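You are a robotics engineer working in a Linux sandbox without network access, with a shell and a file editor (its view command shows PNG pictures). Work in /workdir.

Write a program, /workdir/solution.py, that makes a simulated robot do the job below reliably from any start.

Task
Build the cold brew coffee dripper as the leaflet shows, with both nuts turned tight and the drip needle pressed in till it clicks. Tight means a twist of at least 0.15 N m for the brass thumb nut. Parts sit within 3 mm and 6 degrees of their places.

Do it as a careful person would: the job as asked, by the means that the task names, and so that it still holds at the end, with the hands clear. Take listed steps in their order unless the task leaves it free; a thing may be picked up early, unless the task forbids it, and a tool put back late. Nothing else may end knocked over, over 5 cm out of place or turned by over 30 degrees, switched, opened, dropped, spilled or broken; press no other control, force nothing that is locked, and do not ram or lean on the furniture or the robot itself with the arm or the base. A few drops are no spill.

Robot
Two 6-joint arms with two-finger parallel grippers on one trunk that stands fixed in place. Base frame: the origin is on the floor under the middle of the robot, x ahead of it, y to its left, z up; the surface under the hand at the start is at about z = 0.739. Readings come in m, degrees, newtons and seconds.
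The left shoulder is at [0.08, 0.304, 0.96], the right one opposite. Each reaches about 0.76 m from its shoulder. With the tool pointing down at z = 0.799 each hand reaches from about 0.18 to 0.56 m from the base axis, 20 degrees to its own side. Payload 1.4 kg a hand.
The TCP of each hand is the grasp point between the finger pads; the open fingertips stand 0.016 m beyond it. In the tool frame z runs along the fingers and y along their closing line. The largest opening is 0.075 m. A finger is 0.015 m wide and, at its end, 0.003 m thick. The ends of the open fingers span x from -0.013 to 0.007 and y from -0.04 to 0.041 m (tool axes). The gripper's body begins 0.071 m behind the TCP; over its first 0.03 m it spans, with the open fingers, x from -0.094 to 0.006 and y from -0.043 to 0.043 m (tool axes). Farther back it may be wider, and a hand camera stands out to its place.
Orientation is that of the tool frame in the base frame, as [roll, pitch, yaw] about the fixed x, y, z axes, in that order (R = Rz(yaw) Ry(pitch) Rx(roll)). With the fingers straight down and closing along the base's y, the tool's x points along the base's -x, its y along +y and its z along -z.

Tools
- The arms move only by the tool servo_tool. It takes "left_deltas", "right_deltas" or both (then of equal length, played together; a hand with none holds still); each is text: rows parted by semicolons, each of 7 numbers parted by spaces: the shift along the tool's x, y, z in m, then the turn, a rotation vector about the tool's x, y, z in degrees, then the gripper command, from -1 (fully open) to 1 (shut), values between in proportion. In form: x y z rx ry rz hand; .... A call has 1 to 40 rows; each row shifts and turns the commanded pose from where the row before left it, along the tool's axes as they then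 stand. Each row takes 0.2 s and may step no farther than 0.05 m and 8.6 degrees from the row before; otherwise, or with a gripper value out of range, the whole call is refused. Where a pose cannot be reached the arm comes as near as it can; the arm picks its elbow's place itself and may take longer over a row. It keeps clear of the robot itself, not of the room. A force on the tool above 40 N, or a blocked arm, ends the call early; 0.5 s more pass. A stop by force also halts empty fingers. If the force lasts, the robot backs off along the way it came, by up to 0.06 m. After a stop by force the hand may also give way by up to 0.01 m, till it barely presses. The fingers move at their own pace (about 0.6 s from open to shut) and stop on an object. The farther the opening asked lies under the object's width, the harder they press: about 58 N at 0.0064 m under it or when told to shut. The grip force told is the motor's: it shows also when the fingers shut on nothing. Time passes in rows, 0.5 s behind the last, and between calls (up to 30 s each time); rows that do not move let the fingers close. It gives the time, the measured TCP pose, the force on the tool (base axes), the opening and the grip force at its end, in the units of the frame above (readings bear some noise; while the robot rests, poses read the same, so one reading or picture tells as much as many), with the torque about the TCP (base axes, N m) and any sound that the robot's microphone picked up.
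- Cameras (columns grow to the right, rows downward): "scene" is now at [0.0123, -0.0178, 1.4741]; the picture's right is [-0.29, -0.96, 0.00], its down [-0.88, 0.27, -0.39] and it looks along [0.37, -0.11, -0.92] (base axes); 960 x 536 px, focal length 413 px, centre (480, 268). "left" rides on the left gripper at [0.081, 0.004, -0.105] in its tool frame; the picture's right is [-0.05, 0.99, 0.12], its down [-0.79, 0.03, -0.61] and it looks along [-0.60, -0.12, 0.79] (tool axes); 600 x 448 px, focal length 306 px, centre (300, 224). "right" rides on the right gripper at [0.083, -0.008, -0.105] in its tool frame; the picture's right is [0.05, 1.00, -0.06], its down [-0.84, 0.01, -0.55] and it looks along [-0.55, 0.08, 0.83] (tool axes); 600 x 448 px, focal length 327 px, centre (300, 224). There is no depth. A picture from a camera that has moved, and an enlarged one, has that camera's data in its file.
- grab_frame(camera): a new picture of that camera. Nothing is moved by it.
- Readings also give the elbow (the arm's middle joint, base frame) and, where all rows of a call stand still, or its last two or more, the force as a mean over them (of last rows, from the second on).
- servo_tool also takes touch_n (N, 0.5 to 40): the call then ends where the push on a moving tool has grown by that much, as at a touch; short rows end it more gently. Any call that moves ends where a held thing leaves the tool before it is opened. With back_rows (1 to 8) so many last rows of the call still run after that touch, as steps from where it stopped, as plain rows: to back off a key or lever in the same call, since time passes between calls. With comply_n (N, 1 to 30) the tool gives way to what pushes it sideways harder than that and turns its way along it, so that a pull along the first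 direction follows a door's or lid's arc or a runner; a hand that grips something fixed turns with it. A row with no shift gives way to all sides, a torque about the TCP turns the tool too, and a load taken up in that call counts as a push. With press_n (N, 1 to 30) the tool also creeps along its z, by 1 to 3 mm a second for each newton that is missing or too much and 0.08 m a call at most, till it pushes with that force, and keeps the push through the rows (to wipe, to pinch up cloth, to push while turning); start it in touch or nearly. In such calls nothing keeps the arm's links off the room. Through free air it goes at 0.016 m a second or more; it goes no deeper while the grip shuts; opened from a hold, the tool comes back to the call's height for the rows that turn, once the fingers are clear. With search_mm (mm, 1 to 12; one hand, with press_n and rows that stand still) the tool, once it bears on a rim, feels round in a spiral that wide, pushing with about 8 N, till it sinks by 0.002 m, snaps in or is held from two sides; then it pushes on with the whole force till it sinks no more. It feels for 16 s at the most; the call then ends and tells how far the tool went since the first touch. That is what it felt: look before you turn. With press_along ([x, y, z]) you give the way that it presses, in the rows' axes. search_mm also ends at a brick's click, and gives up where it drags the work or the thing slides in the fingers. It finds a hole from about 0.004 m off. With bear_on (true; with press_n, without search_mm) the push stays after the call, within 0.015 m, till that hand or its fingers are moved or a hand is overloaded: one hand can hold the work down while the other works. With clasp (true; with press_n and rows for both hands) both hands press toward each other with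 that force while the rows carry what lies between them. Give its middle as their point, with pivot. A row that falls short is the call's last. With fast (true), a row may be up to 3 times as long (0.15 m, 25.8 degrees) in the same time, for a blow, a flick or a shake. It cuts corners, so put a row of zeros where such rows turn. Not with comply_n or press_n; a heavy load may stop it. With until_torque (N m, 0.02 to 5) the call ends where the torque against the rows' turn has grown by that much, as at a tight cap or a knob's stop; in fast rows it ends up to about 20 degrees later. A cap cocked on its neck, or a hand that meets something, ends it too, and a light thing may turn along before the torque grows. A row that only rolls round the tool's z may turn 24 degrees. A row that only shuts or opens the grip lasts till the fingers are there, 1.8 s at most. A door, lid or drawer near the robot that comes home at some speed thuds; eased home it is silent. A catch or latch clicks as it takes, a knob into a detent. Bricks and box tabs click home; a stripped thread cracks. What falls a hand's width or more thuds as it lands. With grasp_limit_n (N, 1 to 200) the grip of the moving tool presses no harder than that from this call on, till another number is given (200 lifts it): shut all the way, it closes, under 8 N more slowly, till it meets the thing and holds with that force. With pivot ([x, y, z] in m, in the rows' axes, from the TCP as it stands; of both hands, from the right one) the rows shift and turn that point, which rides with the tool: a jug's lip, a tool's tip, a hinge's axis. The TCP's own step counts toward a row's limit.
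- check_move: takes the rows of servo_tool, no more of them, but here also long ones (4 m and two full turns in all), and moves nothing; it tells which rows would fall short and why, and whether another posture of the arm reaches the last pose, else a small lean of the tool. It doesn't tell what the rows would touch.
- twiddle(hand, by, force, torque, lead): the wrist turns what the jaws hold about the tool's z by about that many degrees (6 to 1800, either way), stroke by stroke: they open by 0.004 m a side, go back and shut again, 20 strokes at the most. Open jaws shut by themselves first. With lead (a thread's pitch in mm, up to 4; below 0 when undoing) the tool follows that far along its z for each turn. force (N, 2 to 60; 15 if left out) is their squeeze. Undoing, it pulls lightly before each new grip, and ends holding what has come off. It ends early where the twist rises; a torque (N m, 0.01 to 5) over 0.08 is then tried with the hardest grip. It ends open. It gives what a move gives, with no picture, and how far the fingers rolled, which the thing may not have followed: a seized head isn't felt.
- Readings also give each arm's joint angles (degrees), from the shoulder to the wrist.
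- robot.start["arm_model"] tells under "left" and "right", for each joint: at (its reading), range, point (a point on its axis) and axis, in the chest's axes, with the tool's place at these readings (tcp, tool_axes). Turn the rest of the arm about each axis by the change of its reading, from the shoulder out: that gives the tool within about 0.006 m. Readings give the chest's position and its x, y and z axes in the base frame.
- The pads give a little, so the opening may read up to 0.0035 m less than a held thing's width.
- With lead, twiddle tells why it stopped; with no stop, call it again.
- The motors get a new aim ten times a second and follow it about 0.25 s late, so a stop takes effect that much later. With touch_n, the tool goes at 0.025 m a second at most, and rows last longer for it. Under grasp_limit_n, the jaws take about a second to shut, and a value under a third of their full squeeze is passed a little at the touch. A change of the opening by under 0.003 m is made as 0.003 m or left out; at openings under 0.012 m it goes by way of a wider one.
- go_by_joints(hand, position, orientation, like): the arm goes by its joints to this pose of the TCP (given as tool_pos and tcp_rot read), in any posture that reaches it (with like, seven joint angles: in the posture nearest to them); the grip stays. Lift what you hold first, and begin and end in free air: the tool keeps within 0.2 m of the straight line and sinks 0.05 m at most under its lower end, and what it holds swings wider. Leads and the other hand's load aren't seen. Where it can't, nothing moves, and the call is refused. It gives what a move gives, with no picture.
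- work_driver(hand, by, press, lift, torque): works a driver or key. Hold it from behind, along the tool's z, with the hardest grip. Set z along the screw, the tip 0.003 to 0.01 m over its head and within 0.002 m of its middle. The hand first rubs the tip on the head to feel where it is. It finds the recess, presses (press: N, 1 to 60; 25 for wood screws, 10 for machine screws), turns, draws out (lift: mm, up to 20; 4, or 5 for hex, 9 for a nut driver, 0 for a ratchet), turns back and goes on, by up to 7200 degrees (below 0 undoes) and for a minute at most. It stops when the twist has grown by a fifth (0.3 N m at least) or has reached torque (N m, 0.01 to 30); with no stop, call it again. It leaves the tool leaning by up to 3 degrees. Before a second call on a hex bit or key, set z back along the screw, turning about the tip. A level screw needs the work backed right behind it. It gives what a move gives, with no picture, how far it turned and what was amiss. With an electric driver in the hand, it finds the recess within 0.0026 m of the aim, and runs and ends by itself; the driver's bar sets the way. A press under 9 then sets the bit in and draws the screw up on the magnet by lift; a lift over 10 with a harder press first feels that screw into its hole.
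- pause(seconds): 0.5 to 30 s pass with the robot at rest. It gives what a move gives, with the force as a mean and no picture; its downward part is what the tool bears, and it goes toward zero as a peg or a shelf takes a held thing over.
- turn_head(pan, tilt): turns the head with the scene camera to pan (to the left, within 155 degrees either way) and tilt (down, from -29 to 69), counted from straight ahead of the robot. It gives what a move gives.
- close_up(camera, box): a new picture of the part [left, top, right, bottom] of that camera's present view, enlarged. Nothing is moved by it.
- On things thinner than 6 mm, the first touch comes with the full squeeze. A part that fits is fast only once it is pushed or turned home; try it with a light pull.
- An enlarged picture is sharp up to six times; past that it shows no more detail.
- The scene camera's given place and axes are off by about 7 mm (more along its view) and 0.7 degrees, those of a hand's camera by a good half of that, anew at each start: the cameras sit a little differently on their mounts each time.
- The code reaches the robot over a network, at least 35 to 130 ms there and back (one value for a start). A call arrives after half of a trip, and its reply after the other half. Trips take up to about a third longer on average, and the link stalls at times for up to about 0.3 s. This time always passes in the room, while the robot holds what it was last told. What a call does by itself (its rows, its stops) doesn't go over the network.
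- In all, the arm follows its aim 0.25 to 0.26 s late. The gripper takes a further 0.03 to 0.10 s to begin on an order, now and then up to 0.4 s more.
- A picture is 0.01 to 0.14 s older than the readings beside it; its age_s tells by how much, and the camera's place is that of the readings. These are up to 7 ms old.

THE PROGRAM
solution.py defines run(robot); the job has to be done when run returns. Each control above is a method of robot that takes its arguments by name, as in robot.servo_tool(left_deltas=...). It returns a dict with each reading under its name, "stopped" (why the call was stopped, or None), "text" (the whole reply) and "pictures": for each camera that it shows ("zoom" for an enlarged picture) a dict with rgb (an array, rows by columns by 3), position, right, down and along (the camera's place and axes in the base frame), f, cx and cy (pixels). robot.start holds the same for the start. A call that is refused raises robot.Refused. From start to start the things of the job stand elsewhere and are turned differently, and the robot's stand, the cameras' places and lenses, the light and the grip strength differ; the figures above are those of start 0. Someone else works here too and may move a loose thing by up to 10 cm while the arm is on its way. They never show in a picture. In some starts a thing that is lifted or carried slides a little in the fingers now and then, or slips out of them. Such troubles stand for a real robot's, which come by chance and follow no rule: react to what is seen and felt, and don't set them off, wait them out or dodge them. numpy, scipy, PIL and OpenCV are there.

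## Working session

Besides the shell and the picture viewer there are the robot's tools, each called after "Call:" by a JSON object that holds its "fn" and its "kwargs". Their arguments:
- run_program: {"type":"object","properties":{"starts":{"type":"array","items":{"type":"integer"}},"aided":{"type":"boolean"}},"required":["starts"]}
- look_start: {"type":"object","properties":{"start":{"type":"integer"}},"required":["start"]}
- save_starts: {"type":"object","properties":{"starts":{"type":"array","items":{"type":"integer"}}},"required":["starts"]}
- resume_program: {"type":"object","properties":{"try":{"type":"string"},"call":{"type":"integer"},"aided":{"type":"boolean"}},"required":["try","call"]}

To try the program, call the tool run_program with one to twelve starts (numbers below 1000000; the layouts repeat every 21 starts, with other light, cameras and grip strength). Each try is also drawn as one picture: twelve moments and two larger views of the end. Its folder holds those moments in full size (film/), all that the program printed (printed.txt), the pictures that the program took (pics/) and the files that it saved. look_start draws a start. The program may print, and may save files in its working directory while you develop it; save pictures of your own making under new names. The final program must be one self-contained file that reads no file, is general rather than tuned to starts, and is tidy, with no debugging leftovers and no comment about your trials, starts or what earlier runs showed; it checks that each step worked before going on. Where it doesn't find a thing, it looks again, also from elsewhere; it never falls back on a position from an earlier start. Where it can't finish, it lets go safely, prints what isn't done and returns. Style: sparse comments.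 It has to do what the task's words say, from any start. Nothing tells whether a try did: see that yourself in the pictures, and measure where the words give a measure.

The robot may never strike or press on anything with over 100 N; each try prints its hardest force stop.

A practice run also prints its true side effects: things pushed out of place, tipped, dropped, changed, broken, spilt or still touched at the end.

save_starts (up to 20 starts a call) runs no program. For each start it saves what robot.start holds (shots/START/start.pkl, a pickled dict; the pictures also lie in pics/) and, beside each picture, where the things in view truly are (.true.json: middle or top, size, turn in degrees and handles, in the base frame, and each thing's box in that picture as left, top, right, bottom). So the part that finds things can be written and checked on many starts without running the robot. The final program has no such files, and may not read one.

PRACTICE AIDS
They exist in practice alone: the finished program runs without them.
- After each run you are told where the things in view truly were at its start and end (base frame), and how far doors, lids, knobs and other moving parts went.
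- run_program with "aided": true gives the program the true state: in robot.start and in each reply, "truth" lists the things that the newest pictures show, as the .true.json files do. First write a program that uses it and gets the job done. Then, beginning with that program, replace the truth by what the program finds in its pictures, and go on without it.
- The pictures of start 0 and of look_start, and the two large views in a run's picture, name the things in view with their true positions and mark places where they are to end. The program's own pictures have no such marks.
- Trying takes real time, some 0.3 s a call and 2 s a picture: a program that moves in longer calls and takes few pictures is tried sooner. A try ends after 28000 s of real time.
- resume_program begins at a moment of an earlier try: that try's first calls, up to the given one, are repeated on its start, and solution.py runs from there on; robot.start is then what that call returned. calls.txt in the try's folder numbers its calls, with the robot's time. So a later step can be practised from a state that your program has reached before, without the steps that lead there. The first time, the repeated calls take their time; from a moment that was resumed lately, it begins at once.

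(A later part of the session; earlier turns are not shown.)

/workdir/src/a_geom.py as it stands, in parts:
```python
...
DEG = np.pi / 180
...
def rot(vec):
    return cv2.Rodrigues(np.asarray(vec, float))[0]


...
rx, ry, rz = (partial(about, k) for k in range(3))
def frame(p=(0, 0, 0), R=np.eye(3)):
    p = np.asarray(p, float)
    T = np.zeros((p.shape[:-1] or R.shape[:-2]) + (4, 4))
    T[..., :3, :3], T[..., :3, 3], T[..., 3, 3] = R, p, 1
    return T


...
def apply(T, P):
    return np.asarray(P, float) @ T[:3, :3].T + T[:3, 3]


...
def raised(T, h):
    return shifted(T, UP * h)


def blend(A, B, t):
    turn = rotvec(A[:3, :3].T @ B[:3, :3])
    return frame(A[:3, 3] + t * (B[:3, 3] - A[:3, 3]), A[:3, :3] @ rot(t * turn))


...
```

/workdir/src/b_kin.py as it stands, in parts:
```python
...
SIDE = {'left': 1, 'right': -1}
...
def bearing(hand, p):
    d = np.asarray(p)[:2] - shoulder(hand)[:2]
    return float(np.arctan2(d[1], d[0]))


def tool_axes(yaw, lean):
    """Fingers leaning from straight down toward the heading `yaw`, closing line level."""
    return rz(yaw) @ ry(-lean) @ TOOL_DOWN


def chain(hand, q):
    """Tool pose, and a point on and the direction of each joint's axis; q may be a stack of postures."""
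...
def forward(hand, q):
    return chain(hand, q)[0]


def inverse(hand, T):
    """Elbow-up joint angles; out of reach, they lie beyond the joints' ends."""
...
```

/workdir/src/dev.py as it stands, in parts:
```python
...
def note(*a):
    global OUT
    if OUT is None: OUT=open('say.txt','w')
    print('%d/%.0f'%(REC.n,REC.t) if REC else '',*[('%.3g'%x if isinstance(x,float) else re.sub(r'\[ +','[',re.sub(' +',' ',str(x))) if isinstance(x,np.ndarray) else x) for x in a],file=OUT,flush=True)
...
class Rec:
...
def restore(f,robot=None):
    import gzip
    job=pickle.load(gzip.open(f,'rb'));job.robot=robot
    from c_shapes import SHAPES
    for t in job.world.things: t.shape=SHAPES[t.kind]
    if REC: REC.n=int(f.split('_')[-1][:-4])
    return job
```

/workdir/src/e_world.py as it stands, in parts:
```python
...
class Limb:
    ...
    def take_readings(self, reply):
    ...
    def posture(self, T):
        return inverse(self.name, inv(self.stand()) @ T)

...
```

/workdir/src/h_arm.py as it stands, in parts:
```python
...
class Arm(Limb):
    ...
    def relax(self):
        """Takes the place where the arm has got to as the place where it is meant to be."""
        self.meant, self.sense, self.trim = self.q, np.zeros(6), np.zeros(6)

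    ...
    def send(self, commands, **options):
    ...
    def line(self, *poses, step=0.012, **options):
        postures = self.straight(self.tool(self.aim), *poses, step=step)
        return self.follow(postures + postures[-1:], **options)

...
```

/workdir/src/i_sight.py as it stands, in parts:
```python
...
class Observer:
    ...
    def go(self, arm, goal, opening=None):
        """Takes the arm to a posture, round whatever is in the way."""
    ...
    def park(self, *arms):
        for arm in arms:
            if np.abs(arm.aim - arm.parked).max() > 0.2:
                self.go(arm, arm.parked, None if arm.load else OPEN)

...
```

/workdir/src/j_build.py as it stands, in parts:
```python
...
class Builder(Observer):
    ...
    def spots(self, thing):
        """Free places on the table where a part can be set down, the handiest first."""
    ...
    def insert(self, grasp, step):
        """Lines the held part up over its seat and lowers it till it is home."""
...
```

```bash
cd /workdir && cat src/dev.py exp/main.py solution.py exp/mock.py tools/s.sh tools/ed.py tools/env.sh tools/mont.py
```

```text
import sys, time, os, pickle, re, numpy as np, cv2
np.set_printoptions(precision=2,suppress=True,linewidth=220)
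TIME={};LIMIT=3000;BEAT=time.time();OUT=None;REC=None;N=0;STOP=99;T0=time.time()
def note(*a):
    global OUT
    if OUT is None: OUT=open('say.txt','w')
    print('%d/%.0f'%(REC.n,REC.t) if REC else '',*[('%.3g'%x if isinstance(x,float) else re.sub(r'\[ +','[',re.sub(' +',' ',str(x))) if isinstance(x,np.ndarray) else x) for x in a],file=OUT,flush=True)
class Done(BaseException): pass
def watchdog():
    import faulthandler
    while time.time()-BEAT<240 and time.time()-T0<LIMIT: time.sleep(2)
    faulthandler.dump_traceback(open('hang.txt','w'));os._exit(3)
class Rec:
    def __init__(s, robot):
        global REC
        s._r=robot; s.start=robot.start; s.Refused=robot.Refused; s.n=0; s.t=robot.start.get('time_s',0); s.f=open('log.pkl','wb'); s.last=robot.start;REC=s;s.truth={}
        s._put('start',{},robot.start)
        import threading;threading.Thread(target=watchdog,daemon=True).start()
    def _put(s,name,kw,r):
        global BEAT;BEAT=time.time()
        d={k:v for k,v in r.items() if k!='pictures'}
        d['pictures']={c:{k:v for k,v in p.items() if k!='rgb'} for c,p in r['pictures'].items()}
        pickle.dump((s.n,name,kw,d),s.f); s.f.flush()
        if r.get('truth'): s.truth=r['truth']
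    def __getattr__(s,name):
        def call(**kw):
            t0=time.time();r=getattr(s._r,name)(**kw);TIME[name]=TIME.get(name,0)+time.time()-t0;s.n+=1; s._put(name,kw,r);s.t=r.get('time_s',s.t)
            if 'left_tool_pos' in r: s.last=r
            if r.get('stopped'): note('STOP',r['stopped'][:110])
            for l in r['text'].splitlines():
                if re.search('sound|heard|click|thud|crack',l): note('SOUND',l[:150])
            return r
        return call
def sighted(job,pictures,things,tried,fit):
    global N
    w=job.world;x=w.outcome(fit);t=things[0];N+=1
    arm=w.arms.get(pictures[0].camera)
    from a_geom import inv,apply
    rel=lambda x: t.pose(x)[:3,3]-(arm.pose(x)[:3,3] if arm else 0)
    note('    sight#%d'%N,','.join(t.kind for t in things),' '.join('%.2f'%r[0] for r in tried),' '.join('%.2f/%d'%fit.support(view=v) for v in range(len(pictures))),'z2 %.0f'%(fit.x@fit.x),'d',(rel(x)-rel(w.belief.x))*1000)
    ims=[]
    for v,p in enumerate(pictures):
        im=p.rgb.copy()
        for tr in fit.traces:
            if tr.view==v:
                for u,s in zip(tr.uv,tr.support): cv2.circle(im,tuple((u*8).round().astype(int).tolist()),6,(0,255,0) if s>.4 else (255,0,0),-1,cv2.LINE_AA,3)
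        ims.append(cv2.resize(im,None,fx=448/im.shape[0],fy=448/im.shape[0],interpolation=cv2.INTER_AREA))
    os.makedirs('ov',exist_ok=True);cv2.imwrite('ov_%03d.jpg'%N,np.hstack(ims)[...,::-1])
def checkpoint(job):
    r=job.robot;job.robot=None
    for v in job.views.values():
        for k in ('tones','hues','pyramid'): v.__dict__.pop(k,None)
    import gzip
    keep={k:v.rgb for k,v in job.views.items()};raw=job.raw;job.raw=None
    for v in job.views.values(): v.rgb=None
    pickle.dump(job,gzip.open('state_%d.pkl'%REC.n,'wb',1));job.robot=r;job.raw=raw
    for k,v in job.views.items(): v.rgb=keep[k]
    note('== checkpoint',len(job.built),'s %.4f table %.4f real %.0f'%(job.world.scale,job.world.table,time.time()-T0),'cpu %.0f'%time.process_time(),{k:round(v) for k,v in TIME.items()})
    T=REC.truth;b=[t for t in T if 'base' in t['name']]
    if b:
        b=b[0];s=b['size'][0]/.2;a=np.radians(b['yaw']);R=np.array([[np.cos(a),np.sin(a)],[-np.sin(a),np.cos(a)]])
        note('   truth s %.3f'%s,b['centre'],b['yaw'],*['%s %s %s t%.0f;'%(t['name'].split()[-1],(d*1000/s).round(),((np.array(t['foot_top_z'])-b['foot_top_z'][0])*1000/s).round(1),t.get('tilt',0)) for t in T if t is not b and np.all(np.abs(d:=R@(np.array(t['centre'])-b['centre'])[:2])<(.1,.06))])
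    if len(job.built)>=STOP: raise Done
def restore(f,robot=None):
    import gzip
    job=pickle.load(gzip.open(f,'rb'));job.robot=robot
    from c_shapes import SHAPES
    for t in job.world.things: t.shape=SHAPES[t.kind]
    if REC: REC.n=int(f.split('_')[-1][:-4])
    return job
import sys; sys.path.insert(0,'/workdir/src')
from j_build import *
import dev, traceback
def run(robot):
    dev.STOP=12
    try:
        job=Builder(dev.Rec(robot));job.survey();job.build()
    except dev.Done: pass
    except Exception: note(traceback.format_exc());print(traceback.format_exc()[-600:])
import sys; sys.path.insert(0,'/workdir/src')
from j_build import *
import dev, traceback
def run(robot):
  dev.LIMIT=900
  try:
    job=dev.restore('/workdir/runs/020_start2/state_331.pkl',dev.Rec(robot));w=job.world;step=STEPS[12]
    nut,taking,leaving,spot=job.plan(w.all('nut'),step);arm=taking.arm
    job.pick(nut,taking)
    hold=inv(leaving.part)@leaving.tool;A=job.swing(arm,nut,hold,raised(job.seat(step),.005));note('swing',A/DEG)
    tool=frame(job.seat(step)[:3,3],rz(A[0]))@hold;g=leaving._replace(tool=tool)
    job.go(arm,arm.posture(raised(tool,leaving.rise)))
    size=MM*w.scale;over=lambda h:job.holding(g,raised(job.seat(step),h*size));off=lambda:(nut.position-job.seat(step)[:3,3])/size
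    def tr():
        job.close_up(arm.name,nut.corners)
        return [(t['name'],t['centre'],t['yaw'],t.get('tilt')) for t in dev.REC.truth if 'nut' in t['name']]
    job.look_at_work(arm,step);arm.line(over(20))
    for k in range(4):
        arm.stroke(over(14));job.look_at_work(arm,step);note('lined',off())
        if norm(off()[:2])<.8: break
        arm.learn()
    for h in (11,9,7,5,3,1):
        arm.line(over(h),step=.0016);note('down',h,off(),arm.force,arm.torque)
        if off()[2]>h+2.5: break
    note(tr());z=off()[2]
    for s in range(4):
        n=0
        for a in A[3::3]:
            g=g._replace(tool=frame(job.seat(step)[:3,3],rz(a))@hold);n+=1
            arm.line(over(off()[2]-1.5))
            if n%3==0: note('turn',a/DEG,off(),arm.force,arm.torque)
        job.look_at_work(arm,step);note('seen',off(),tr());z=off()[2];arm.load=None
        arm.line(over(z));arm.jaws(.036);note(tr());P=[]
        for a in A[::-1]:
            g=g._replace(tool=frame(job.seat(step)[:3,3],rz(a))@hold);P.append(over(z))
        arm.line(*P);arm.settle(P[-1],.001);note('gap',arm.jaws(0),off(),arm.force)
  except Exception: note(traceback.format_exc())
if __name__=='__main__':
  for f in ('2/state_331','0/state_388'):
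    job=dev.restore(f'/workdir/runs/020_start{f}.pkl');w=job.world;dev.OUT=sys.stdout
    for step in STEPS[12:14]:
        nut,taking,leaving,spot=job.plan(w.all('nut'),step)
        for arm in job.arms: print(arm.name,[len(job.swing(arm,nut,h,raised(job.seat(step),.003)))*5 for h in styles('nut',w.scale)[0]])
"""Kinematic stand-in for the robot, with perfect sight: tests planning and routing."""
import sys; sys.path[:0]=['/workdir/exp','/workdir/tools','/workdir/src']
from mkw import *
from j_build import *
import dev,time,traceback
from scipy.spatial.transform import Rotation
class Fake:
    def __init__(s,w):
        s.w=w;s.T={h:a.read.copy() for h,a in w.arms.items()};s.g={h:.075 for h in SIDE};s.t=0;s.n=0;s.job=None;s.low=9
    def reply(s):
        r=dict(stopped=None,text='')
        for h in SIDE: r.update({h+'_tool_pos':s.T[h][:3,3].copy(),h+'_tcp_rot':Rotation.from_matrix(s.T[h][:3,:3]).as_euler('xyz',degrees=True),h+'_finger_gap':s.g[h],h+'_contact_force':[0,0,0],h+'_ft_torque':[0,0,0]})
        return r
    def servo_tool(s,**kw):
        s.n+=1;s.t+=.6
        for h in SIDE:
            for row in kw[h+'_deltas'].split(';') if h+'_deltas' in kw else ():
                v=np.array(row.split(),float);assert norm(v[:3])<=.05 and norm(v[3:6])<=8.6 and abs(v[6])<=1
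                s.T[h]=s.T[h]@frame(v[:3],rot(v[3:6]*DEG));s.g[h]=(1-v[6])*.0375;s.t+=.2
                if v[6]==1:
                    t=s.w.arms[h].load or min(s.w.known(),key=lambda t:9*(t.kind not in GRIPS)+t.shape.distance(apply(np.linalg.inv(t.place())@s.T[h],[(0,y,.014) for y in (-.004,0,.004)])).min())
                    s.g[h]=GRIPS[t.kind][0]*MM*s.w.scale-.001
        return s.reply()
    def pause(s,**kw): return s.reply()
class Mock(Builder):
    def __init__(s,lay):
        w=s.world=true_world(lay);s.robot=Fake(w);s.arms=list(w.arms.values());s.heard=''
        for a in s.arms: a.__class__=Arm;a.connect(s.call)
        s.begin()
    def pictures(s,*a): return []
    def sight(s,*a,**k): return True
    def review(s,*a,**k): return True
    def tighten(s,*a,**k): return True
    def press_needle(s,*a,**k): return True
def one(lay):
    dev.OUT=open(f'/tmp/mock_{lay}.txt','w');dev.checkpoint=lambda j:None;t0=time.time();j=Mock(lay);e=''
    try: j.build()
    except Setback as x: e=str(x)
    except Exception: e=traceback.format_exc()[-700:]
    txt=open(f'/tmp/mock_{lay}.txt').read().splitlines()
    return '%d built %d sim %.0f calls %d cpu %.0f %s'%(lay,len(j.built),j.robot.t,j.robot.n,time.time()-t0,e)+''.join('\n      '+l for l in txt if l.startswith(' plan') and 'False' not in l or 'etback' in l)
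if __name__=='__main__':
    from multiprocessing import Pool
    with Pool(2) as P:
        for r in P.imap(one,[int(a) for a in sys.argv[1:]] or range(21)): print(r,flush=True)
#!/bin/bash
# short log of runs
for d in "$@"; do echo "## $d"; grep -v -E ' find |sight#|settle|lined up|truth| down | home ' $d/say.txt | cut -c1-150; grep truth $d/say.txt | tail -1; done
def sub(f,*pairs):
    f='/workdir/'+f;s=open(f).read()
    for a,b in pairs:
        assert s.count(a)==1,(f,a,s.count(a))
        s=s.replace(a,b)
    open(f,'w').write(s)
def cut(f,a,b,new):
    """replace from marker a up to (not including) marker b; b=None -> end"""
    f='/workdir/'+f;s=open(f).read();assert s.count(a)==1,(f,a,s.count(a));i=s.index(a);j=len(s) if b is None else s.index(b,i+1)
    open(f,'w').write(s[:i]+new+s[j:])
export OMP_NUM_THREADS=1 OPENBLAS_NUM_THREADS=1
import sys
from PIL import Image, ImageDraw
def mont(files, out, cols=2, scale=1.0, label=True):
    ims=[Image.open(f).convert('RGB') if isinstance(f,str) else Image.fromarray(f) for f in files]
    w=int(max(i.width for i in ims)*scale); h=int(max(i.height for i in ims)*scale)
    rows=(len(ims)+cols-1)//cols
    W=Image.new('RGB',(w*cols,h*rows))
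    for k,i in enumerate(ims):
        if scale!=1: i=i.resize((int(i.width*scale),int(i.height*scale)),Image.LANCZOS)
        W.paste(i,((k%cols)*w,(k//cols)*h))
        if label and isinstance(files[k],str): ImageDraw.Draw(W).text(((k%cols)*w+3,(k//cols)*h+3),'/'.join(files[k].replace('/pics','').split('/')[-2:]),fill=(255,0,0))
    W.save(out)
if __name__=='__main__':
    mont(sys.argv[4:], sys.argv[1], int(sys.argv[2]), float(sys.argv[3]))
```

```bash
cd /workdir && cat runs/021_start2/say.txt | cut -c1-200 && grep -v ' find ' runs/020_start2/say.txt | cut -c1-170 | sed -n '1,110p'
```

```text
331/458 plan nut 3.31 right lean 16 spot False
334/464     sight#1 nut 0.58 0.54 0.53/116 0.68/109 z2 1 d [0.11 -0.01 0.28]
336/468    settle [-1.1 -0.4 1.09] 0.316 [0. 0. 0. 0. 0. 0.]
337/470    settle [0.44 -0.14 0.72] 0.0838 [-0.04 0.3 -0.23 0.09 0.22 0.05]
338/470  gap 24.2 24.8 [-0.61 0.27 -0.53]
339/472 swing [102.12 97.12 92.12 87.12 82.12 77.12 72.12 67.12 62.12 57.12 52.12 47.12 42.12 37.12 32.12 27.12 22.12 17.12 12.12 7.12 2.12 -2.88 -7.88 -12.88]
342/478     sight#2 short,short,shelf,dish 0.74 0.71 0.73/348 0.75/660 z2 6 d [-0.36 0.06 -1.28]
342/478     sight#3 nut 0.56 0.55 0.51 0.56/97 0.85/20 z2 9 d [-0.01 -0.65 -3.24]
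346/482     sight#4 short,short,shelf,dish 0.75 0.72 0.76/296 0.76/588 z2 7 d [0.16 0.65 1.26]
346/482     sight#5 nut 0.43 0.56 0.51 0.59/100 0.96/17 z2 2 d [0.31 0.56 0.64]
346/482 lined [-0.58 0.26 12.84]
347/484 down 11 [-0.31 0.48 11.24] [8. 5.6 3.6] [-0.08 -0.01 0.02]
348/485 down 9 [-0.26 0.5 9.51] [7.6 6.5 3.5] [-0.05 0. 0.04]
349/486 down 7 [-0.23 0.42 7.32] [7.3 5.1 4. ] [-0.06 0.02 0.09]
350/487 down 5 [-0.61 0.12 6.99] [5.9 5. 5.9] [-0.11 0.07 0.07]
351/488 down 3 [-0.37 0.37 6.86] [6.3 4.8 7.5] [-0.19 0.06 0.05]
352/488 [('brass thumb nut', [0.363, -0.022, 0.998], 5.0, 0)]
355/493 turn 57.1 [0.19 0.46 7.03] [6.8 5.2 3.7] [-0.04 0.07 0.1 ]
358/497 turn 12.1 [0.1 0.42 6.24] [-5.1 -7.4 -2.9] [0.02 -0.02 0.08]
361/498     sight#6 short,short,shelf,dish 0.53 0.48 0.46 0.58/109 0.53/490 z2 11 d [0.13 -0.11 -0. ]
361/498     sight#7 nut 0.49 0.49 0.51 0.58/96 0.75/28 z2 2 d [0.87 0.03 0.42]
362/498 seen [1.26 0.28 6.56] [('brass thumb nut', [0.364, -0.022, 0.998], -99.0, 0)]
362/498 Traceback (most recent call last):
  File "solution.py", line 33, in run
    arm.line(over(z));arm.jaws(.036);note(tr());P=[]
             ~~~~^^^
  File "solution.py", line 13, in <lambda>
    size=MM*w.scale;over=lambda h:job.holding(g,raised(job.seat(step),h*size));off=lambda:(nut.position-job.seat(step)[:3,3])/size
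                                  ~~~~~~~~~~~^^^^^^^^^^^^^^^^^^^^^^^^^^^^^^^^^
  File "/workdir/src/j_build.py", line 109, in holding
    in_hand = inv(grasp.arm.pose()) @ thing.pose()
                                      ^^^^^^^^^^
AttributeError: 'NoneType' object has no attribute 'pose'

13/21     sight#1 base,long,long,needle,short,lid,filter,dish 0.84 0.85/1568 z2 39 d [0.18 0.8 -1.79]
15/24     sight#2 base,long,long,shelf,shelf,needle,short,dish 0.86 0.87/2265 z2 22 d [-0.64 0.39 0.63]
17/28     sight#3 base,shelf,shelf,long,long,needle,short,dish 0.86 0.87/1737 z2 9 d [0.85 0.58 0.77]
20/36     sight#4 shelf,shelf,cup,funnel,dish,nut 0.81 0.81/1606 z2 11 d [-5.26 -0.16 1.14]
22/39     sight#5 shelf,base,long,long,cup,short,needle,dish 0.82 0.83/2469 z2 42 d [-0.54 1.22 0.9 ]
24/42     sight#6 base,shelf,shelf,long,long,short,short,needle 0.84 0.84/1369 z2 2 d [0.93 0.64 0.06]
25/46 == checkpoint 0 s 1.0192 table 0.7462 real 60 [0.93 0.62 0.15 -0.1 -1.88 -4.28] [0.15 0.8 0.65 4.37 0.3 3.26]
25/46    truth s 1.020 [0.36, 0.052, 0.757] -87
25/46 plan cup 1.83 right lean 16 spot False
28/51     sight#7 cup 0.75 0.72 0.72/355 0.80/294 z2 3 d [-0.18 -1.37 -0.88]
30/55    settle [1.12 0.25 -0.16] 0.192 [0. 0. 0. 0. 0. 0.]
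31/56  gap 60.1 61.2 [-1.27 0.32 0.53]
35/63     sight#8 base 0.72 0.69 0.66 0.78/126 0.72/369 z2 4 d [-1.37 -0.53 0.24]
35/63     sight#9 cup 0.79 0.76 0.80/338 0.82/175 z2 3 d [-0.06 0.12 0.21]
39/67     sight#10 base 0.71 0.68 0.65 0.81/105 0.71/348 z2 3 d [-0.01 -0.12 0.28]
39/67     sight#11 cup 0.81 0.82/341 0.83/175 z2 3 d [0.06 -0.06 -0.15]
39/67   lined up [0.06 0.64 17.36] 0.207
40/70   entered [-0.33 -0.2 8.45] [-0.4 -1.1 3.1]
41/72   down [-0.58 -0.8 -0.78] [-2.2 -1.1 12. ]
43/72     sight#12 base 0.73 0.70 0.67 0.79/86 0.74/281 z2 3 d [-0.34 -0.63 -0.74]
43/72     sight#13 cup 0.78 0.76 0.78/300 0.84/140 z2 5 d [-0.1 -0.06 0.15]
43/72   home [-0.36 -0.12 0.1 ]
48/75     sight#14 base 0.79 0.76 0.86/333 0.74/366 z2 5 d [0.38 0.37 1.45]
48/75     sight#15 cup 0.87 0.90/315 0.86/139 z2 3 d [-0.47 0.13 0.31]
48/75   seated [-0.41 0.11 0.2 ] 0.132
48/75 == checkpoint 1 s 1.0202 table 0.7467 real 108 [0.91 0.67 0.03 0.01 -1.88 -4.27] [0.18 0.84 0.44 4.58 0.26 3.28]
48/75    truth s 1.020 [0.36, 0.052, 0.757] -87 cup [0. 0.] [11.8 44.1] t0;
48/75 plan beaker 0.13 left lean 8 spot False
52/86     sight#16 beaker 0.77 0.73 0.57/698 0.59/632 z2 3 d [0.31 0.9 0.59]
54/90    settle [0.55 -0.2 0.11] 0.183 [0. 0. 0. 0. 0. 0.]
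55/91  gap 52.3 53 [-0.62 -0.14 -0.04]
59/97     sight#17 cup,base 0.78 0.75 0.79/598 0.79/689 z2 8 d [0.88 -0.37 -1.8 ]
59/97     sight#18 beaker 0.82 0.61/667 0.64/443 z2 2 d [-0.11 0.19 -0.31]
63/100     sight#19 cup,base 0.76 0.73 0.76/578 0.77/675 z2 5 d [0.39 -0.97 1.02]
63/100     sight#20 beaker 0.81 0.60/674 0.63/447 z2 7 d [0.16 -0.13 0.07]
63/100   lined up [0.16 1.21 30.03] 0.317
66/102     sight#21 cup,base 0.77 0.74 0.78/580 0.78/671 z2 4 d [-0.31 0.15 -0.66]
66/102     sight#22 beaker 0.84 0.62/674 0.66/447 z2 3 d [0.04 0.03 0.05]
66/102   lined up [0.88 -0.07 32.54] 0.338
67/105   entered [0.41 -0.75 23.59] [-0.7 0.2 2.2]
68/109   down [-1.11 0.09 0.46] [0.1 1. 13.7]
70/109     sight#23 cup,base 0.73 0.70 0.67 0.75/475 0.73/625 z2 9 d [0.08 -0.37 -0.79]
70/109     sight#24 beaker 0.79 0.76 0.57/544 0.65/310 z2 7 d [0.14 -0.03 0.03]
70/109   home [-1.06 0.24 1.19]
75/113     sight#25 cup 0.73 0.70 0.71/325 0.79/281 z2 3 d [-0.65 -0.67 0.63]
75/113     sight#26 beaker 0.83 0.61/578 0.66/416 z2 13 d [-0.4 -0.02 0.56]
75/113   seated [-0.33 -0.07 0.35] 0.512
75/113 == checkpoint 2 s 1.0206 table 0.7457 real 168 [0.68 0.6 0.7 -0.51 -1.84 -3.99] [0.19 0.85 0.45 4.55 0.26 3.28]
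75/113    truth s 1.020 [0.36, 0.052, 0.757] -87 cup [0. 0.] [11.8 44.1] t0; beaker [-0. -1.] [ 15.7 101. ] t0;
75/113 plan funnel 1.73 right lean 16 spot False
79/122     sight#27 funnel 0.70 0.67 0.65/359 0.78/328 z2 3 d [0.91 -0.11 -0.65]
81/126    settle [0.44 0.15 0.87] 0.355 [0. 0. 0. 0. 0. 0.]
82/128  gap 56 57.2 [-1.36 0.69 -0.61]
86/134     sight#28 beaker,cup,base 0.89 0.64/725 0.70/913 z2 9 d [0.78 -0.36 0.49]
86/134     sight#29 funnel 0.66 0.63 0.60 0.60/332 0.81/187 z2 3 d [0.03 0.32 -1.53]
90/138     sight#30 beaker,cup,base 0.90 0.63/633 0.71/796 z2 5 d [-0.01 -0.01 0.37]
90/138     sight#31 funnel 0.65 0.62 0.58 0.58/330 0.81/183 z2 3 d [0.12 0.16 -0.05]
90/138   lined up [0.09 0.07 13.77] 0.273
91/141   entered [-0.13 -0.43 2.54] [-0.3 0.5 3.2]
92/142   down [-0.16 0.2 -0.42] [2.8 3.5 10.8]
94/142     sight#32 beaker,cup,base 0.93 0.64/391 0.73/648 z2 4 d [-0.03 -0.14 -0.84]
94/142     sight#33 funnel 0.65 0.61 0.58 0.56/331 0.83/184 z2 1 d [0.02 -0.01 -0.05]
94/142   home [-0. 0.32 0.41]
99/146     sight#34 beaker 0.87 0.64/290 0.69/223 z2 7 d [0.12 0.71 1.45]
99/146     sight#35 funnel 0.72 0.69 0.69/359 0.82/197 z2 9 d [0.13 0.54 0.78]
99/146   seated [0.27 0.58 0.53] 0.189
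99/146 == checkpoint 3 s 1.0207 table 0.7456 real 229 [0.67 0.62 0.7 -0.52 -1.83 -3.98] [0.2 0.93 0.43 4.48 0.25 3.33]
99/146    truth s 1.020 [0.36, 0.052, 0.757] -87 cup [0. 0.] [11.8 44.1] t0; beaker [-0. -1.] [ 15.7 101. ] t0; funnel [-1. -1.] [ 92.2 115.7] t0;
99/146 plan long 2.82 left lean 31 spot False
103/157     sight#36 long 0.79 0.76 0.80/187 0.82/164 z2 7 d [-0.32 -0.37 0.81]
105/162    settle [-0.2 -1.1 0.41] 0.164 [0. 0. 0. 0. 0. 0.]
106/162  gap 21.7 22.5 [-1.25 -1.22 -0.07]
110/169     sight#37 base,funnel,cup 0.78 0.75 0.80/12 0.79/796 z2 5 d [-0.19 0.63 -0.87]
110/169     sight#38 long 0.78 0.71 0.75/144 0.87/113 z2 15 d [-0.91 3.44 -1.98]
114/173     sight#39 base,funnel,cup 0.79 0.77 0.80/45 0.80/788 z2 3 d [-0.65 -0.18 0.3 ]
114/173     sight#40 long 0.77 0.74 0.77/140 0.86/108 z2 4 d [0.14 -0.11 0.14]
114/173   lined up [-0.49 2.28 15.35] 0.539
117/175     sight#41 base,funnel,cup 0.80 0.99/6 0.81/797 z2 1 d [-0.04 0.13 -0.17]
117/175     sight#42 long 0.75 0.75 0.75/141 0.83/106 z2 4 d [0.16 -0.24 0.07]
117/175   lined up [0.43 -1. 16.86] 0.198
118/178   entered [0.16 -0.18 8.17] [0.4 0.5 1.6]
119/180   down [0.06 -0.61 0.13] [2.1 0.3 14.8]
121/180     sight#43 base,funnel,cup 0.78 0.75 0.57/79 0.81/771 z2 2 d [0.13 0.57 -0.47]
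121/180     sight#44 long 0.76 0.75 0.74/128 0.87/96 z2 6 d [-0.03 0.27 0.03]
121/180   home [0.06 -0.6 0.88]
126/184     sight#45 base 0.75 0.72 0.00/0 0.77/384 z2 1 d [0.16 -0.06 0. ]
126/184     sight#46 long 0.79 0.76 0.74/123 0.87/177 z2 7 d [-0.59 -0.98 1.78]
126/184   seated [-0.11 -0.15 0.24] 0.251
126/184 == checkpoint 4 s 1.0203 table 0.7456 real 290 [0.71 0.5 0.61 -0.42 -1.9 -4.01] [0.2 0.94 0.47 4.45 0.25 3.33]
126/184    truth s 1.020 [0.36, 0.052, 0.757] -87 post [73. -1.] [ 12.7 167.6] t0; cup [0. 0.] [11.8 44.1] t0; beaker [-0. -1.] [ 15.7 101. ] t0; funnel [-1. -1.] [ 92.2 
126/184 plan long 1.08 left lean 31 spot False
129/188     sight#47 long 0.79 0.76 0.78/159 0.85/157 z2 7 d [-0.52 -0.47 -0.23]
131/193    settle [-1.73 0.85 -0.81] 0.327 [0. 0. 0. 0. 0. 0.]
132/195    settle [0.8 0.33 0.01] 0.267 [-0.12 0.12 -0.2 -0.04 0.11 -0.02]
133/196  gap 21.7 22.4 [-0.85 0.82 0.42]
137/202     sight#48 base,long,funnel,cup 0.77 0.74 0.73/506 0.80/1013 z2 3 d [0.04 0.04 -0.08]
137/202     sight#49 long 0.80 0.80 0.80/179 0.87/102 z2 4 d [-3.11 -1.12 -0.11]
141/206     sight#50 base,long,funnel,cup 0.77 0.74 0.71/544 0.81/993 z2 1 d [-0.1 0.41 0.03]
141/206     sight#51 long 0.79 0.78 0.78/179 0.88/91 z2 1 d [-0.16 0.03 0.15]
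141/206   lined up [-1.9 -0.37 16.29] 0.3
144/208     sight#52 base,long,funnel,cup 0.77 0.73 0.71/521 0.80/990 z2 2 d [-0.31 -0.31 -0.24]
144/208     sight#53 long 0.78 0.75 0.78/179 0.86/92 z2 1 d [0.02 0.05 0.04]
144/208   lined up [-0.8 -0.21 17.07] 0.269
145/211   entered [0.07 0.26 7.16] [-0.6 -0.1 2.7]
146/213   down [1.22 0.86 -0.75] [-2.4 1.2 15.9]
148/213     sight#54 base,long,funnel,cup 0.76 0.73 0.73/591 0.78/977 z2 2 d [-0.31 0.43 -0.64]
148/213     sight#55 long 0.74 0.72 0.75/176 0.83/66 z2 4 d [-0.12 0.09 0.09]
148/213   home [1.55 0.54 0.02]
153/218     sight#56 base 0.75 0.72 0.97/19 0.76/302 z2 1 d [-0.07 0.17 -0.36]
153/218     sight#57 long 0.76 0.74 0.76/139 0.80/234 z2 5 d [0.14 0.72 0.4 ]
```

```bash
cd /workdir && ls runs/021_start2 runs/021_start2/film runs/021_start2/pics | head -70; cat runs/021_start2/calls.txt | tail -40 | cut -c1-160
```

```text
runs/021_start2:
calls.txt
film
film.png
log.pkl
ov
ov_001.jpg
ov_002.jpg
ov_003.jpg
ov_004.jpg
ov_005.jpg
ov_006.jpg
ov_007.jpg
pics
printed.txt
say.txt
solution.py

runs/021_start2/film:
00_0s.png
01_36s.png
02_63s.png
03_82s.png
04_109s.png
05_142s.png
06_180s.png
07_227s.png
08_282s.png
09_332s.png
10_415s.png
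11_499s.png

runs/021_start2/pics:
371_zoom.json
371_zoom.png
373_zoom.json
373_zoom.png
374_zoom.json
374_zoom.png
382_zoom.json
382_zoom.png
383_zoom.json
383_zoom.png
386_zoom.json
386_zoom.png
387_zoom.json
387_zoom.png
393_zoom.json
393_zoom.png
402_zoom.json
402_zoom.png
403_zoom.json
403_zoom.png
404_zoom.json
404_zoom.png
323 450.9 s servo_tool
324 453.2 s servo_tool
325 453.3 s close_up
326 453.4 s close_up
327 454.8 s servo_tool
328 456.1 s servo_tool
329 457.5 s servo_tool
330 457.6 s close_up
331 457.6 s close_up
332 463.7 s servo_tool
333 463.8 s close_up
334 463.9 s close_up
335 465.1 s servo_tool
336 467.5 s servo_tool
337 469.5 s servo_tool
338 470.4 s servo_tool
339 471.8 s servo_tool
340 477.9 s servo_tool
341 477.9 s close_up
342 478.0 s close_up
343 479.6 s servo_tool
344 481.6 s servo_tool
345 481.7 s close_up
346 481.8 s close_up
347 483.6 s servo_tool
348 484.8 s servo_tool
349 486.0 s servo_tool
350 487.1 s servo_tool
351 488.3 s servo_tool
352 488.4 s close_up
353 489.8 s servo_tool
354 491.2 s servo_tool
355 492.6 s servo_tool
356 494.1 s servo_tool
357 495.4 s servo_tool
358 496.8 s servo_tool
359 498.2 s servo_tool
360 498.3 s close_up
361 498.4 s close_up
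362 499.2 s close_up
```

```bash
cd /workdir && . tools/env.sh && cat > exp/stiff.py <<'E'
import sys; sys.path.insert(0,'/workdir/src')
from b_kin import *
import pickle
np.set_printoptions(precision=3,suppress=True,linewidth=200)
def load(f):
    f=open(f,'rb');L=[]
    for _ in range(100000):
        try: L.append(pickle.load(f))
        except EOFError: break
    return L
def read(r,h):
    a=np.radians(r[h+'_tcp_rot']);return frame(r[h+'_tool_pos'],rz(a[2])@ry(a[1])@rx(a[0]))
def rows(d):
    L=load(d+'/log.pkl');C={h:read(L[0][3],h) for h in SIDE};D={h:[] for h in SIDE}
    for n,name,kw,r in L[1:]:
        if name!='servo_tool': continue
        for h in SIDE:
            if h+'_deltas' not in kw: continue
            for row in kw[h+'_deltas'].split(';'):
                v=np.array(row.split(),float);C[h]=C[h]@frame(v[:3],rot(v[3:6]*DEG))
            if r['stopped']: C[h]=read(r,h);continue
            q=inverse(h,read(r,h));T,P,A=chain(h,q);F=np.array(r[h+'_contact_force']);M=np.array(r[h+'_ft_torque'])
            tau=-(np.cross(A,T[:3,3]-P)@F+A@M)
            D[h].append(np.r_[n,inverse(h,C[h])-q,tau,F,M])
    return {h:np.array(v) for h,v in D.items()}
if __name__=='__main__':
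  for d in sys.argv[1:]:
    for h,X in rows(d).items():
        if len(X)<20: continue
        print(d,h,len(X))
        for j in range(6):
            x,y=X[:,1+j],X[:,7+j];k,c=np.polyfit(x,y,1)
            print('  J%d K %.1f Nm/rad off %.3f res %.3f (sd %.3f) max dq %.2f deg'%(j+1,k,c,np.std(y-k*x-c),y.std(),np.abs(x).max()/DEG))
E
timeout 100 python exp/stiff.py runs/020_start0 runs/020_start2 runs/018_start3; python - <<'E'
import sys; sys.path.insert(0,'/workdir/exp')
from stiff import *
L=load('/workdir/runs/021_start2/log.pkl')
print([r for n,name,kw,r in L if name=='servo_tool'][-1]['text'])
print(L[-1][3]['text']); print(L[-1][3]['truth'][:3])
E
cat runs/021_start2/printed.txt | cut -c1-300 | head -40
```

```text
runs/020_start0 left 89
  J1 K 38.8 Nm/rad off 0.073 res 0.437 (sd 0.441) max dq 0.30 deg
  J2 K 178.9 Nm/rad off 0.013 res 1.490 (sd 1.706) max dq 0.92 deg
  J3 K -5.3 Nm/rad off 0.015 res 2.111 (sd 2.111) max dq 0.84 deg
  J4 K 14.8 Nm/rad off -0.254 res 1.438 (sd 1.445) max dq 1.11 deg
  J5 K 2.2 Nm/rad off 0.015 res 0.173 (sd 0.174) max dq 1.12 deg
  J6 K 10.1 Nm/rad off -0.042 res 0.174 (sd 0.188) max dq 0.86 deg
runs/020_start0 right 116
  J1 K -11.6 Nm/rad off -0.069 res 0.247 (sd 0.248) max dq 0.60 deg
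  J2 K 147.7 Nm/rad off 0.290 res 1.196 (sd 1.404) max dq 0.76 deg
  J3 K 93.1 Nm/rad off 0.040 res 1.657 (sd 1.734) max dq 1.14 deg
  J4 K -5.0 Nm/rad off -0.205 res 1.028 (sd 1.030) max dq 2.14 deg
  J5 K 7.1 Nm/rad off -0.027 res 0.120 (sd 0.128) max dq 0.87 deg
  J6 K 4.8 Nm/rad off 0.008 res 0.101 (sd 0.108) max dq 1.14 deg
runs/020_start2 left 121
  J1 K 33.2 Nm/rad off -0.046 res 0.265 (sd 0.273) max dq 0.40 deg
  J2 K 83.3 Nm/rad off 0.112 res 1.355 (sd 1.431) max dq 0.91 deg
  J3 K 127.0 Nm/rad off -0.850 res 1.877 (sd 2.009) max dq 1.03 deg
  J4 K -18.6 Nm/rad off -0.477 res 1.375 (sd 1.384) max dq 1.57 deg
  J5 K 4.8 Nm/rad off -0.029 res 0.106 (sd 0.111) max dq 0.85 deg
  J6 K 5.6 Nm/rad off 0.029 res 0.093 (sd 0.101) max dq 0.89 deg
runs/020_start2 right 63
  J1 K 47.0 Nm/rad off 0.015 res 0.336 (sd 0.345) max dq 0.23 deg
  J2 K 74.9 Nm/rad off 0.120 res 1.288 (sd 1.355) max dq 0.78 deg
  J3 K 117.5 Nm/rad off -0.449 res 1.619 (sd 1.771) max dq 1.31 deg
  J4 K -34.1 Nm/rad off -0.378 res 1.152 (sd 1.205) max dq 1.79 deg
  J5 K 3.2 Nm/rad off 0.031 res 0.134 (sd 0.135) max dq 0.98 deg
  J6 K 6.9 Nm/rad off -0.018 res 0.088 (sd 0.104) max dq 0.82 deg
runs/018_start3 left 51
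  J1 K 22.7 Nm/rad off -0.019 res 0.358 (sd 0.362) max dq 0.32 deg
  J2 K -45.7 Nm/rad off -0.003 res 0.549 (sd 0.581) max dq 0.63 deg
  J3 K 59.5 Nm/rad off -0.143 res 1.559 (sd 1.596) max dq 0.83 deg
  J4 K 11.9 Nm/rad off -0.174 res 1.193 (sd 1.198) max dq 1.18 deg
  J5 K 4.2 Nm/rad off -0.013 res 0.129 (sd 0.135) max dq 0.79 deg
  J6 K 7.0 Nm/rad off 0.024 res 0.165 (sd 0.184) max dq 1.11 deg
runs/018_start3 right 51
  J1 K 23.1 Nm/rad off -0.110 res 0.366 (sd 0.374) max dq 0.96 deg
  J2 K -30.0 Nm/rad off -0.005 res 0.671 (sd 0.700) max dq 1.22 deg
  J3 K 93.8 Nm/rad off 0.120 res 1.589 (sd 1.757) max dq 1.60 deg
  J4 K -41.3 Nm/rad off -0.151 res 1.232 (sd 1.297) max dq 1.62 deg
  J5 K 3.4 Nm/rad off -0.015 res 0.156 (sd 0.159) max dq 0.85 deg
  J6 K 5.4 Nm/rad off 0.046 res 0.194 (sd 0.202) max dq 1.05 deg
time_s: 498.2
left_tool_pos: [0.1641, 0.5234, 1.0167]
left_tcp_rot: [178.1, 0.2, -111.4]
left_contact_force: [-0.8, -0.5, -0.5]
left_ft_torque: [0.1, 0.02, 0.07]
left_finger_gap: 0.0746
left_grip_force: 0.0
left_joint angles: [-64.5, 4.3, 0.0, 91.8, 83.8, 91.9, 4.2]
left_elbow: [0.0769, 0.336, 1.223]
right_tool_pos: [0.3545, -0.0063, 1.0219]
right_tcp_rot: [174.0, 19.9, 172.4]
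right_contact_force: [0.9, -0.2, 5.9]
right_ft_torque: [-0.09, 0.08, 0.1]
right_finger_gap: 0.0242
right_grip_force: 50.9
right_joint angles: [45.1, 23.8, 0.0, 65.8, 73.2, 101.8, 49.8]
right_elbow: [0.1487, -0.2099, 1.2021]
right joints allow a turn about the tool's z of: [60.0, -180.0]
chest position: [-0.0001, -0.0, 0.96]
chest axes: [[1.0, 0.0, 0.0001], [0.0, 1.0, 0.0], [-0.0001, 0.0, 1.0]]
head pan, tilt: [0.0, 55.9]
2.50 times; it has an f, cx and cy of its own
[{'name': 'dripper base', 'centre': [0.36, 0.052, 0.757], 'size': [0.204, 0.127, 0.027], 'yaw': -87.0, 'tilt': 0, 'foot_top_z': [0.744, 0.77]}, {'name': 'long post', 'centre': [0.358, 0.125, 0.836], 'size': [0.022, 0.022, 0.158], 'yaw': 93.0, 'tilt': 0, 'foot_top_z': [0.757, 0.915]}, {'name': 'short post', 'centre': [0.364, -0.022, 0.948], 'size': [0.022, 0.022, 0.092], 'yaw': -93.0, 'tilt': 0, 'foot_top_z': [0.902, 0.994]}]
```

```bash
cd /workdir && . tools/env.sh && cat > exp/stiff2.py <<'E'
from stiff import *
import re
A=[]
for d in ('runs/020_start0','runs/020_start2'):
    R=rows(d);X=np.vstack(list(R.values()));by={int(x[0]):x for x in X}
    for l in open(d+'/say.txt'):
        if '  down' in l:
            n=int(l.split('/')[0]);D=by[n]-by[n-1];A.append(D)
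            print(n,(D[1:7]/DEG).round(2),D[7:13].round(2),D[13:16].round(1),D[16:19].round(2))
A=np.array(A)
for j in range(6):
    x,y=A[:,1+j],A[:,7+j];k=x@y/(x@x);print(j+1,k,y@y/(x@y),np.std(y-k*x))
E
timeout 100 python exp/stiff2.py
```

```text
44 [-0.02  0.77 -0.25 -0.36  0.01  0.14] [-0.96  4.62  2.94  0.53 -0.11  0.06] [ 3.  -0.9  9.2] [-0.09  0.31 -0.01]
74 [ 0.16  0.53  0.72 -1.4  -0.18 -0.1 ] [ 0.08  4.77  2.6  -0.33 -0.03  0.03] [-2.5 -2.  15.6] [ 0.13 -0.16 -0.03]
105 [-0.02  0.38  0.27  1.05 -0.14 -0.05] [-0.19  3.03  1.56  0.06 -0.18  0.01] [-3.9 -2.3 10.4] [ 0.09 -0.08  0.04]
121 [-0.02  0.35  0.26  1.31  0.05 -0.11] [ 0.36  1.96  0.99  0.17  0.16 -0.  ] [-2.2 -2.7  7. ] [-0.02 -0.03 -0.06]
151 [ 0.08  0.23  0.2  -0.4  -0.11 -0.01] [ 0.31  4.6   3.67  1.37  0.03 -0.13] [ 1.8 -3.3  8.6] [0.08 0.28 0.01]
181 [-0.03  0.45  0.05 -0.36 -0.01 -0.22] [-0.49  4.75  3.71  0.76 -0.09  0.07] [ 2.  -1.2 11.7] [0.28 0.08 0.  ]
208 [ 0.07  0.41  0.23 -0.47 -0.22  0.13] [ 0.14  3.24  3.12  0.74 -0.1   0.15] [2.  1.  9.3] [ 0.1  -0.27 -0.05]
234 [ 0.18  0.27  0.48  0.53 -0.34  0.02] [-0.12  3.65  2.63  0.02  0.06 -0.01] [-2.6 -1.3 11.5] [-0.14 -0.12 -0.04]
260 [ 0.12  0.41  0.59 -0.78 -0.22 -0.04] [-0.59  3.99  3.16  0.19 -0.24  0.08] [-1.4  1.2 12.1] [-0.04 -0.13 -0.02]
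283 [ 0.02  0.29  0.56 -0.58  0.12  0.1 ] [-0.67  2.95  2.09 -0.08 -0.13 -0.  ] [-1.5  1.1  8.7] [-0.07 -0.24  0.06]
311 [-0.01  0.33  0.3   0.59 -0.49  0.52] [-0.24  3.24  1.95  0.29 -0.28  0.06] [-0.4  1.3  6.4] [0.07 0.12 0.  ]
352 [-0.03  0.36  0.16  1.09 -1.31  0.49] [ 0.11  2.84  2.49  0.61 -0.27  0.09] [ 0.  -0.4  7.6] [ 0.22  0.22 -0.03]
381 [ 0.01  0.37  0.21 -0.02 -0.14  0.09] [ 0.21  2.16  1.03 -0.71 -0.06 -0.12] [-2.4 -2.4  6.6] [0.16 0.07 0.01]
41 [ 0.01  0.3   0.33 -0.82 -0.11 -0.  ] [-0.68  3.62  1.8  -0.08 -0.3   0.06] [-1.8  0.   8.9] [-0.12  0.12  0.02]
68 [ 0.1   0.57  0.14 -0.8  -0.09  0.08] [-0.41  4.39  2.7   0.08 -0.22  0.08] [ 0.8  0.8 11.5] [-0.1  -0.17 -0.02]
92 [-0.02  0.21  0.5  -0.62  0.02 -0.04] [ 0.23  3.6   3.37  1.25  0.05 -0.04] [3.1 3.  7.6] [-0.11  0.1   0.05]
119 [ 0.05  0.38  0.4  -0.61  0.04 -0.21] [-0.42  5.31  4.17  0.88  0.07  0.09] [ 1.7 -0.2 13.2] [ 0.35  0.06 -0.06]
146 [ 0.04  0.37  0.57 -0.78 -0.06  0.49] [-0.06  3.78  2.8   0.15 -0.23  0.08] [-1.8  1.3 13.2] [-0.01  0.36 -0.01]
174 [ 0.11  0.27  1.12 -1.18 -0.14  0.01] [-0.65  3.74  0.99 -1.3  -0.28  0.23] [-5.  -4.4  9.3] [-0.12  0.04 -0.01]
198 [-0.1   0.61  0.08 -0.39  0.12  0.18] [ 0.51  1.94  0.96 -0.55  0.14 -0.05] [-2.  -0.1  5.2] [0.16 0.05 0.01]
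225 [ 0.2   0.68  0.8  -1.02 -0.29  0.21] [-0.27  4.13  1.41 -1.43 -0.14  0.07] [-4.7  4.8 11.4] [ 0.07  0.04 -0.01]
249 [-0.01  0.33  0.35 -0.06  0.06 -0.01] [-0.29  2.55  0.31 -1.26 -0.02  0.07] [-5.   5.3  7. ] [-0.09  0.07 -0.07]
273 [-0.1   0.31  0.37 -0.46  0.13 -0.11] [ 0.68  1.71  0.07 -0.95  0.31 -0.16] [-4.5  2.5  4.1] [ 0.09 -0.03 -0.01]
299 [ 0.07  0.53  0.23  0.05 -0.4   0.35] [ 0.18  3.03  2.93  0.47 -0.03 -0.01] [-0.5 -0.2  9.9] [-0.07  0.27 -0.03]
324 [-0.09  0.24  0.17  0.13  0.11  0.08] [-0.5   1.6   0.52 -0.69 -0.21  0.17] [-2.7 -1.4  3.8] [-0.35  0.24  0.  ]
1 -88.76515142308186 -948.9669671931252 0.40688193578992377
2 449.0027998858703 517.3834981553844 1.262212190368259
3 208.4224452144626 469.27737546975453 1.5919662935121746
4 10.004234402298149 336.1153261454256 0.7356772020270405
5 17.02483743888149 57.85328966084669 0.14286480037756089
6 6.611249010430147 98.1740305353559 0.08845082495656621
```

```bash
cd /workdir && . tools/env.sh && ls runs/020_start0/state* runs/020_start2/state* && cat > solution.py <<'E'
import sys; sys.path.insert(0,'/workdir/src')
from j_build import *
import dev, traceback, os, glob
def run(robot):
  dev.LIMIT=400
  try:
    n=os.getcwd().split('start')[-1]
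    f=sorted(glob.glob(f'/workdir/runs/020_start{n}/state_*.pkl'),key=lambda s:int(s.split('_')[-1][:-4]))[0]
    job=dev.restore(f,dev.Rec(robot));w=job.world
    for a in job.arms: a.take_readings(robot.start);a.command=a.read;a.relax()
    for arm in job.arms:
        job.park(*job.arms)
        spot=next(T for T in islice(job.spots(w.one('flask')),30) if T[1,3]*SIDE[arm.name]>0.08 and T[0,3]>.33)
        T=frame(spot[:3,3],tool_axes(bearing(arm.name,spot[:3,3]),12*DEG))@frame(-TIPS)
        job.go(arm,arm.posture(raised(T,.04)),0);arm.line(raised(T,.004),raised(T,-.002),step=.003)
        q=arm.q.copy();_,P,A=chain(arm.name,q);J=np.cross(A,apply(arm.read,TIPS)-P)
        K=np.array([400,480,330,25,15,12.]);d0=J@(-25*UP)/K
        def at(d):
            C=forward(arm.name,q+d);arm.send([blend(arm.command,C,.5)]+[C]*8)
            _,P,A=chain(arm.name,arm.q);tau=-(np.cross(A,arm.read[:3,3]-P)@arm.force+A@arm.torque)
            note((q+d-arm.q)/DEG,tau,arm.force,(arm.q-q)/DEG)
        at(d0*.3);at(d0*.6);at(d0)
        for j,a in ((3,2),(3,4),(3,-2),(3,-4),(3,0),(4,2),(4,4),(4,-2),(4,-4),(4,0),(0,.4),(0,-.4)): at(d0+np.eye(6)[j]*a*DEG)
        at(d0*0);arm.relax();arm.line(raised(T,.05))
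  except Exception: note(traceback.format_exc())
E
```

```text
runs/020_start0/state_128.pkl
runs/020_start0/state_158.pkl
runs/020_start0/state_188.pkl
runs/020_start0/state_215.pkl
runs/020_start0/state_241.pkl
runs/020_start0/state_25.pkl
runs/020_start0/state_267.pkl
runs/020_start0/state_290.pkl
runs/020_start0/state_318.pkl
runs/020_start0/state_359.pkl
runs/020_start0/state_388.pkl
runs/020_start0/state_51.pkl
runs/020_start0/state_81.pkl
runs/020_start2/state_126.pkl
runs/020_start2/state_153.pkl
runs/020_start2/state_181.pkl
runs/020_start2/state_205.pkl
runs/020_start2/state_232.pkl
runs/020_start2/state_25.pkl
runs/020_start2/state_256.pkl
runs/020_start2/state_280.pkl
runs/020_start2/state_306.pkl
runs/020_start2/state_331.pkl
runs/020_start2/state_48.pkl
runs/020_start2/state_75.pkl
runs/020_start2/state_99.pkl
```

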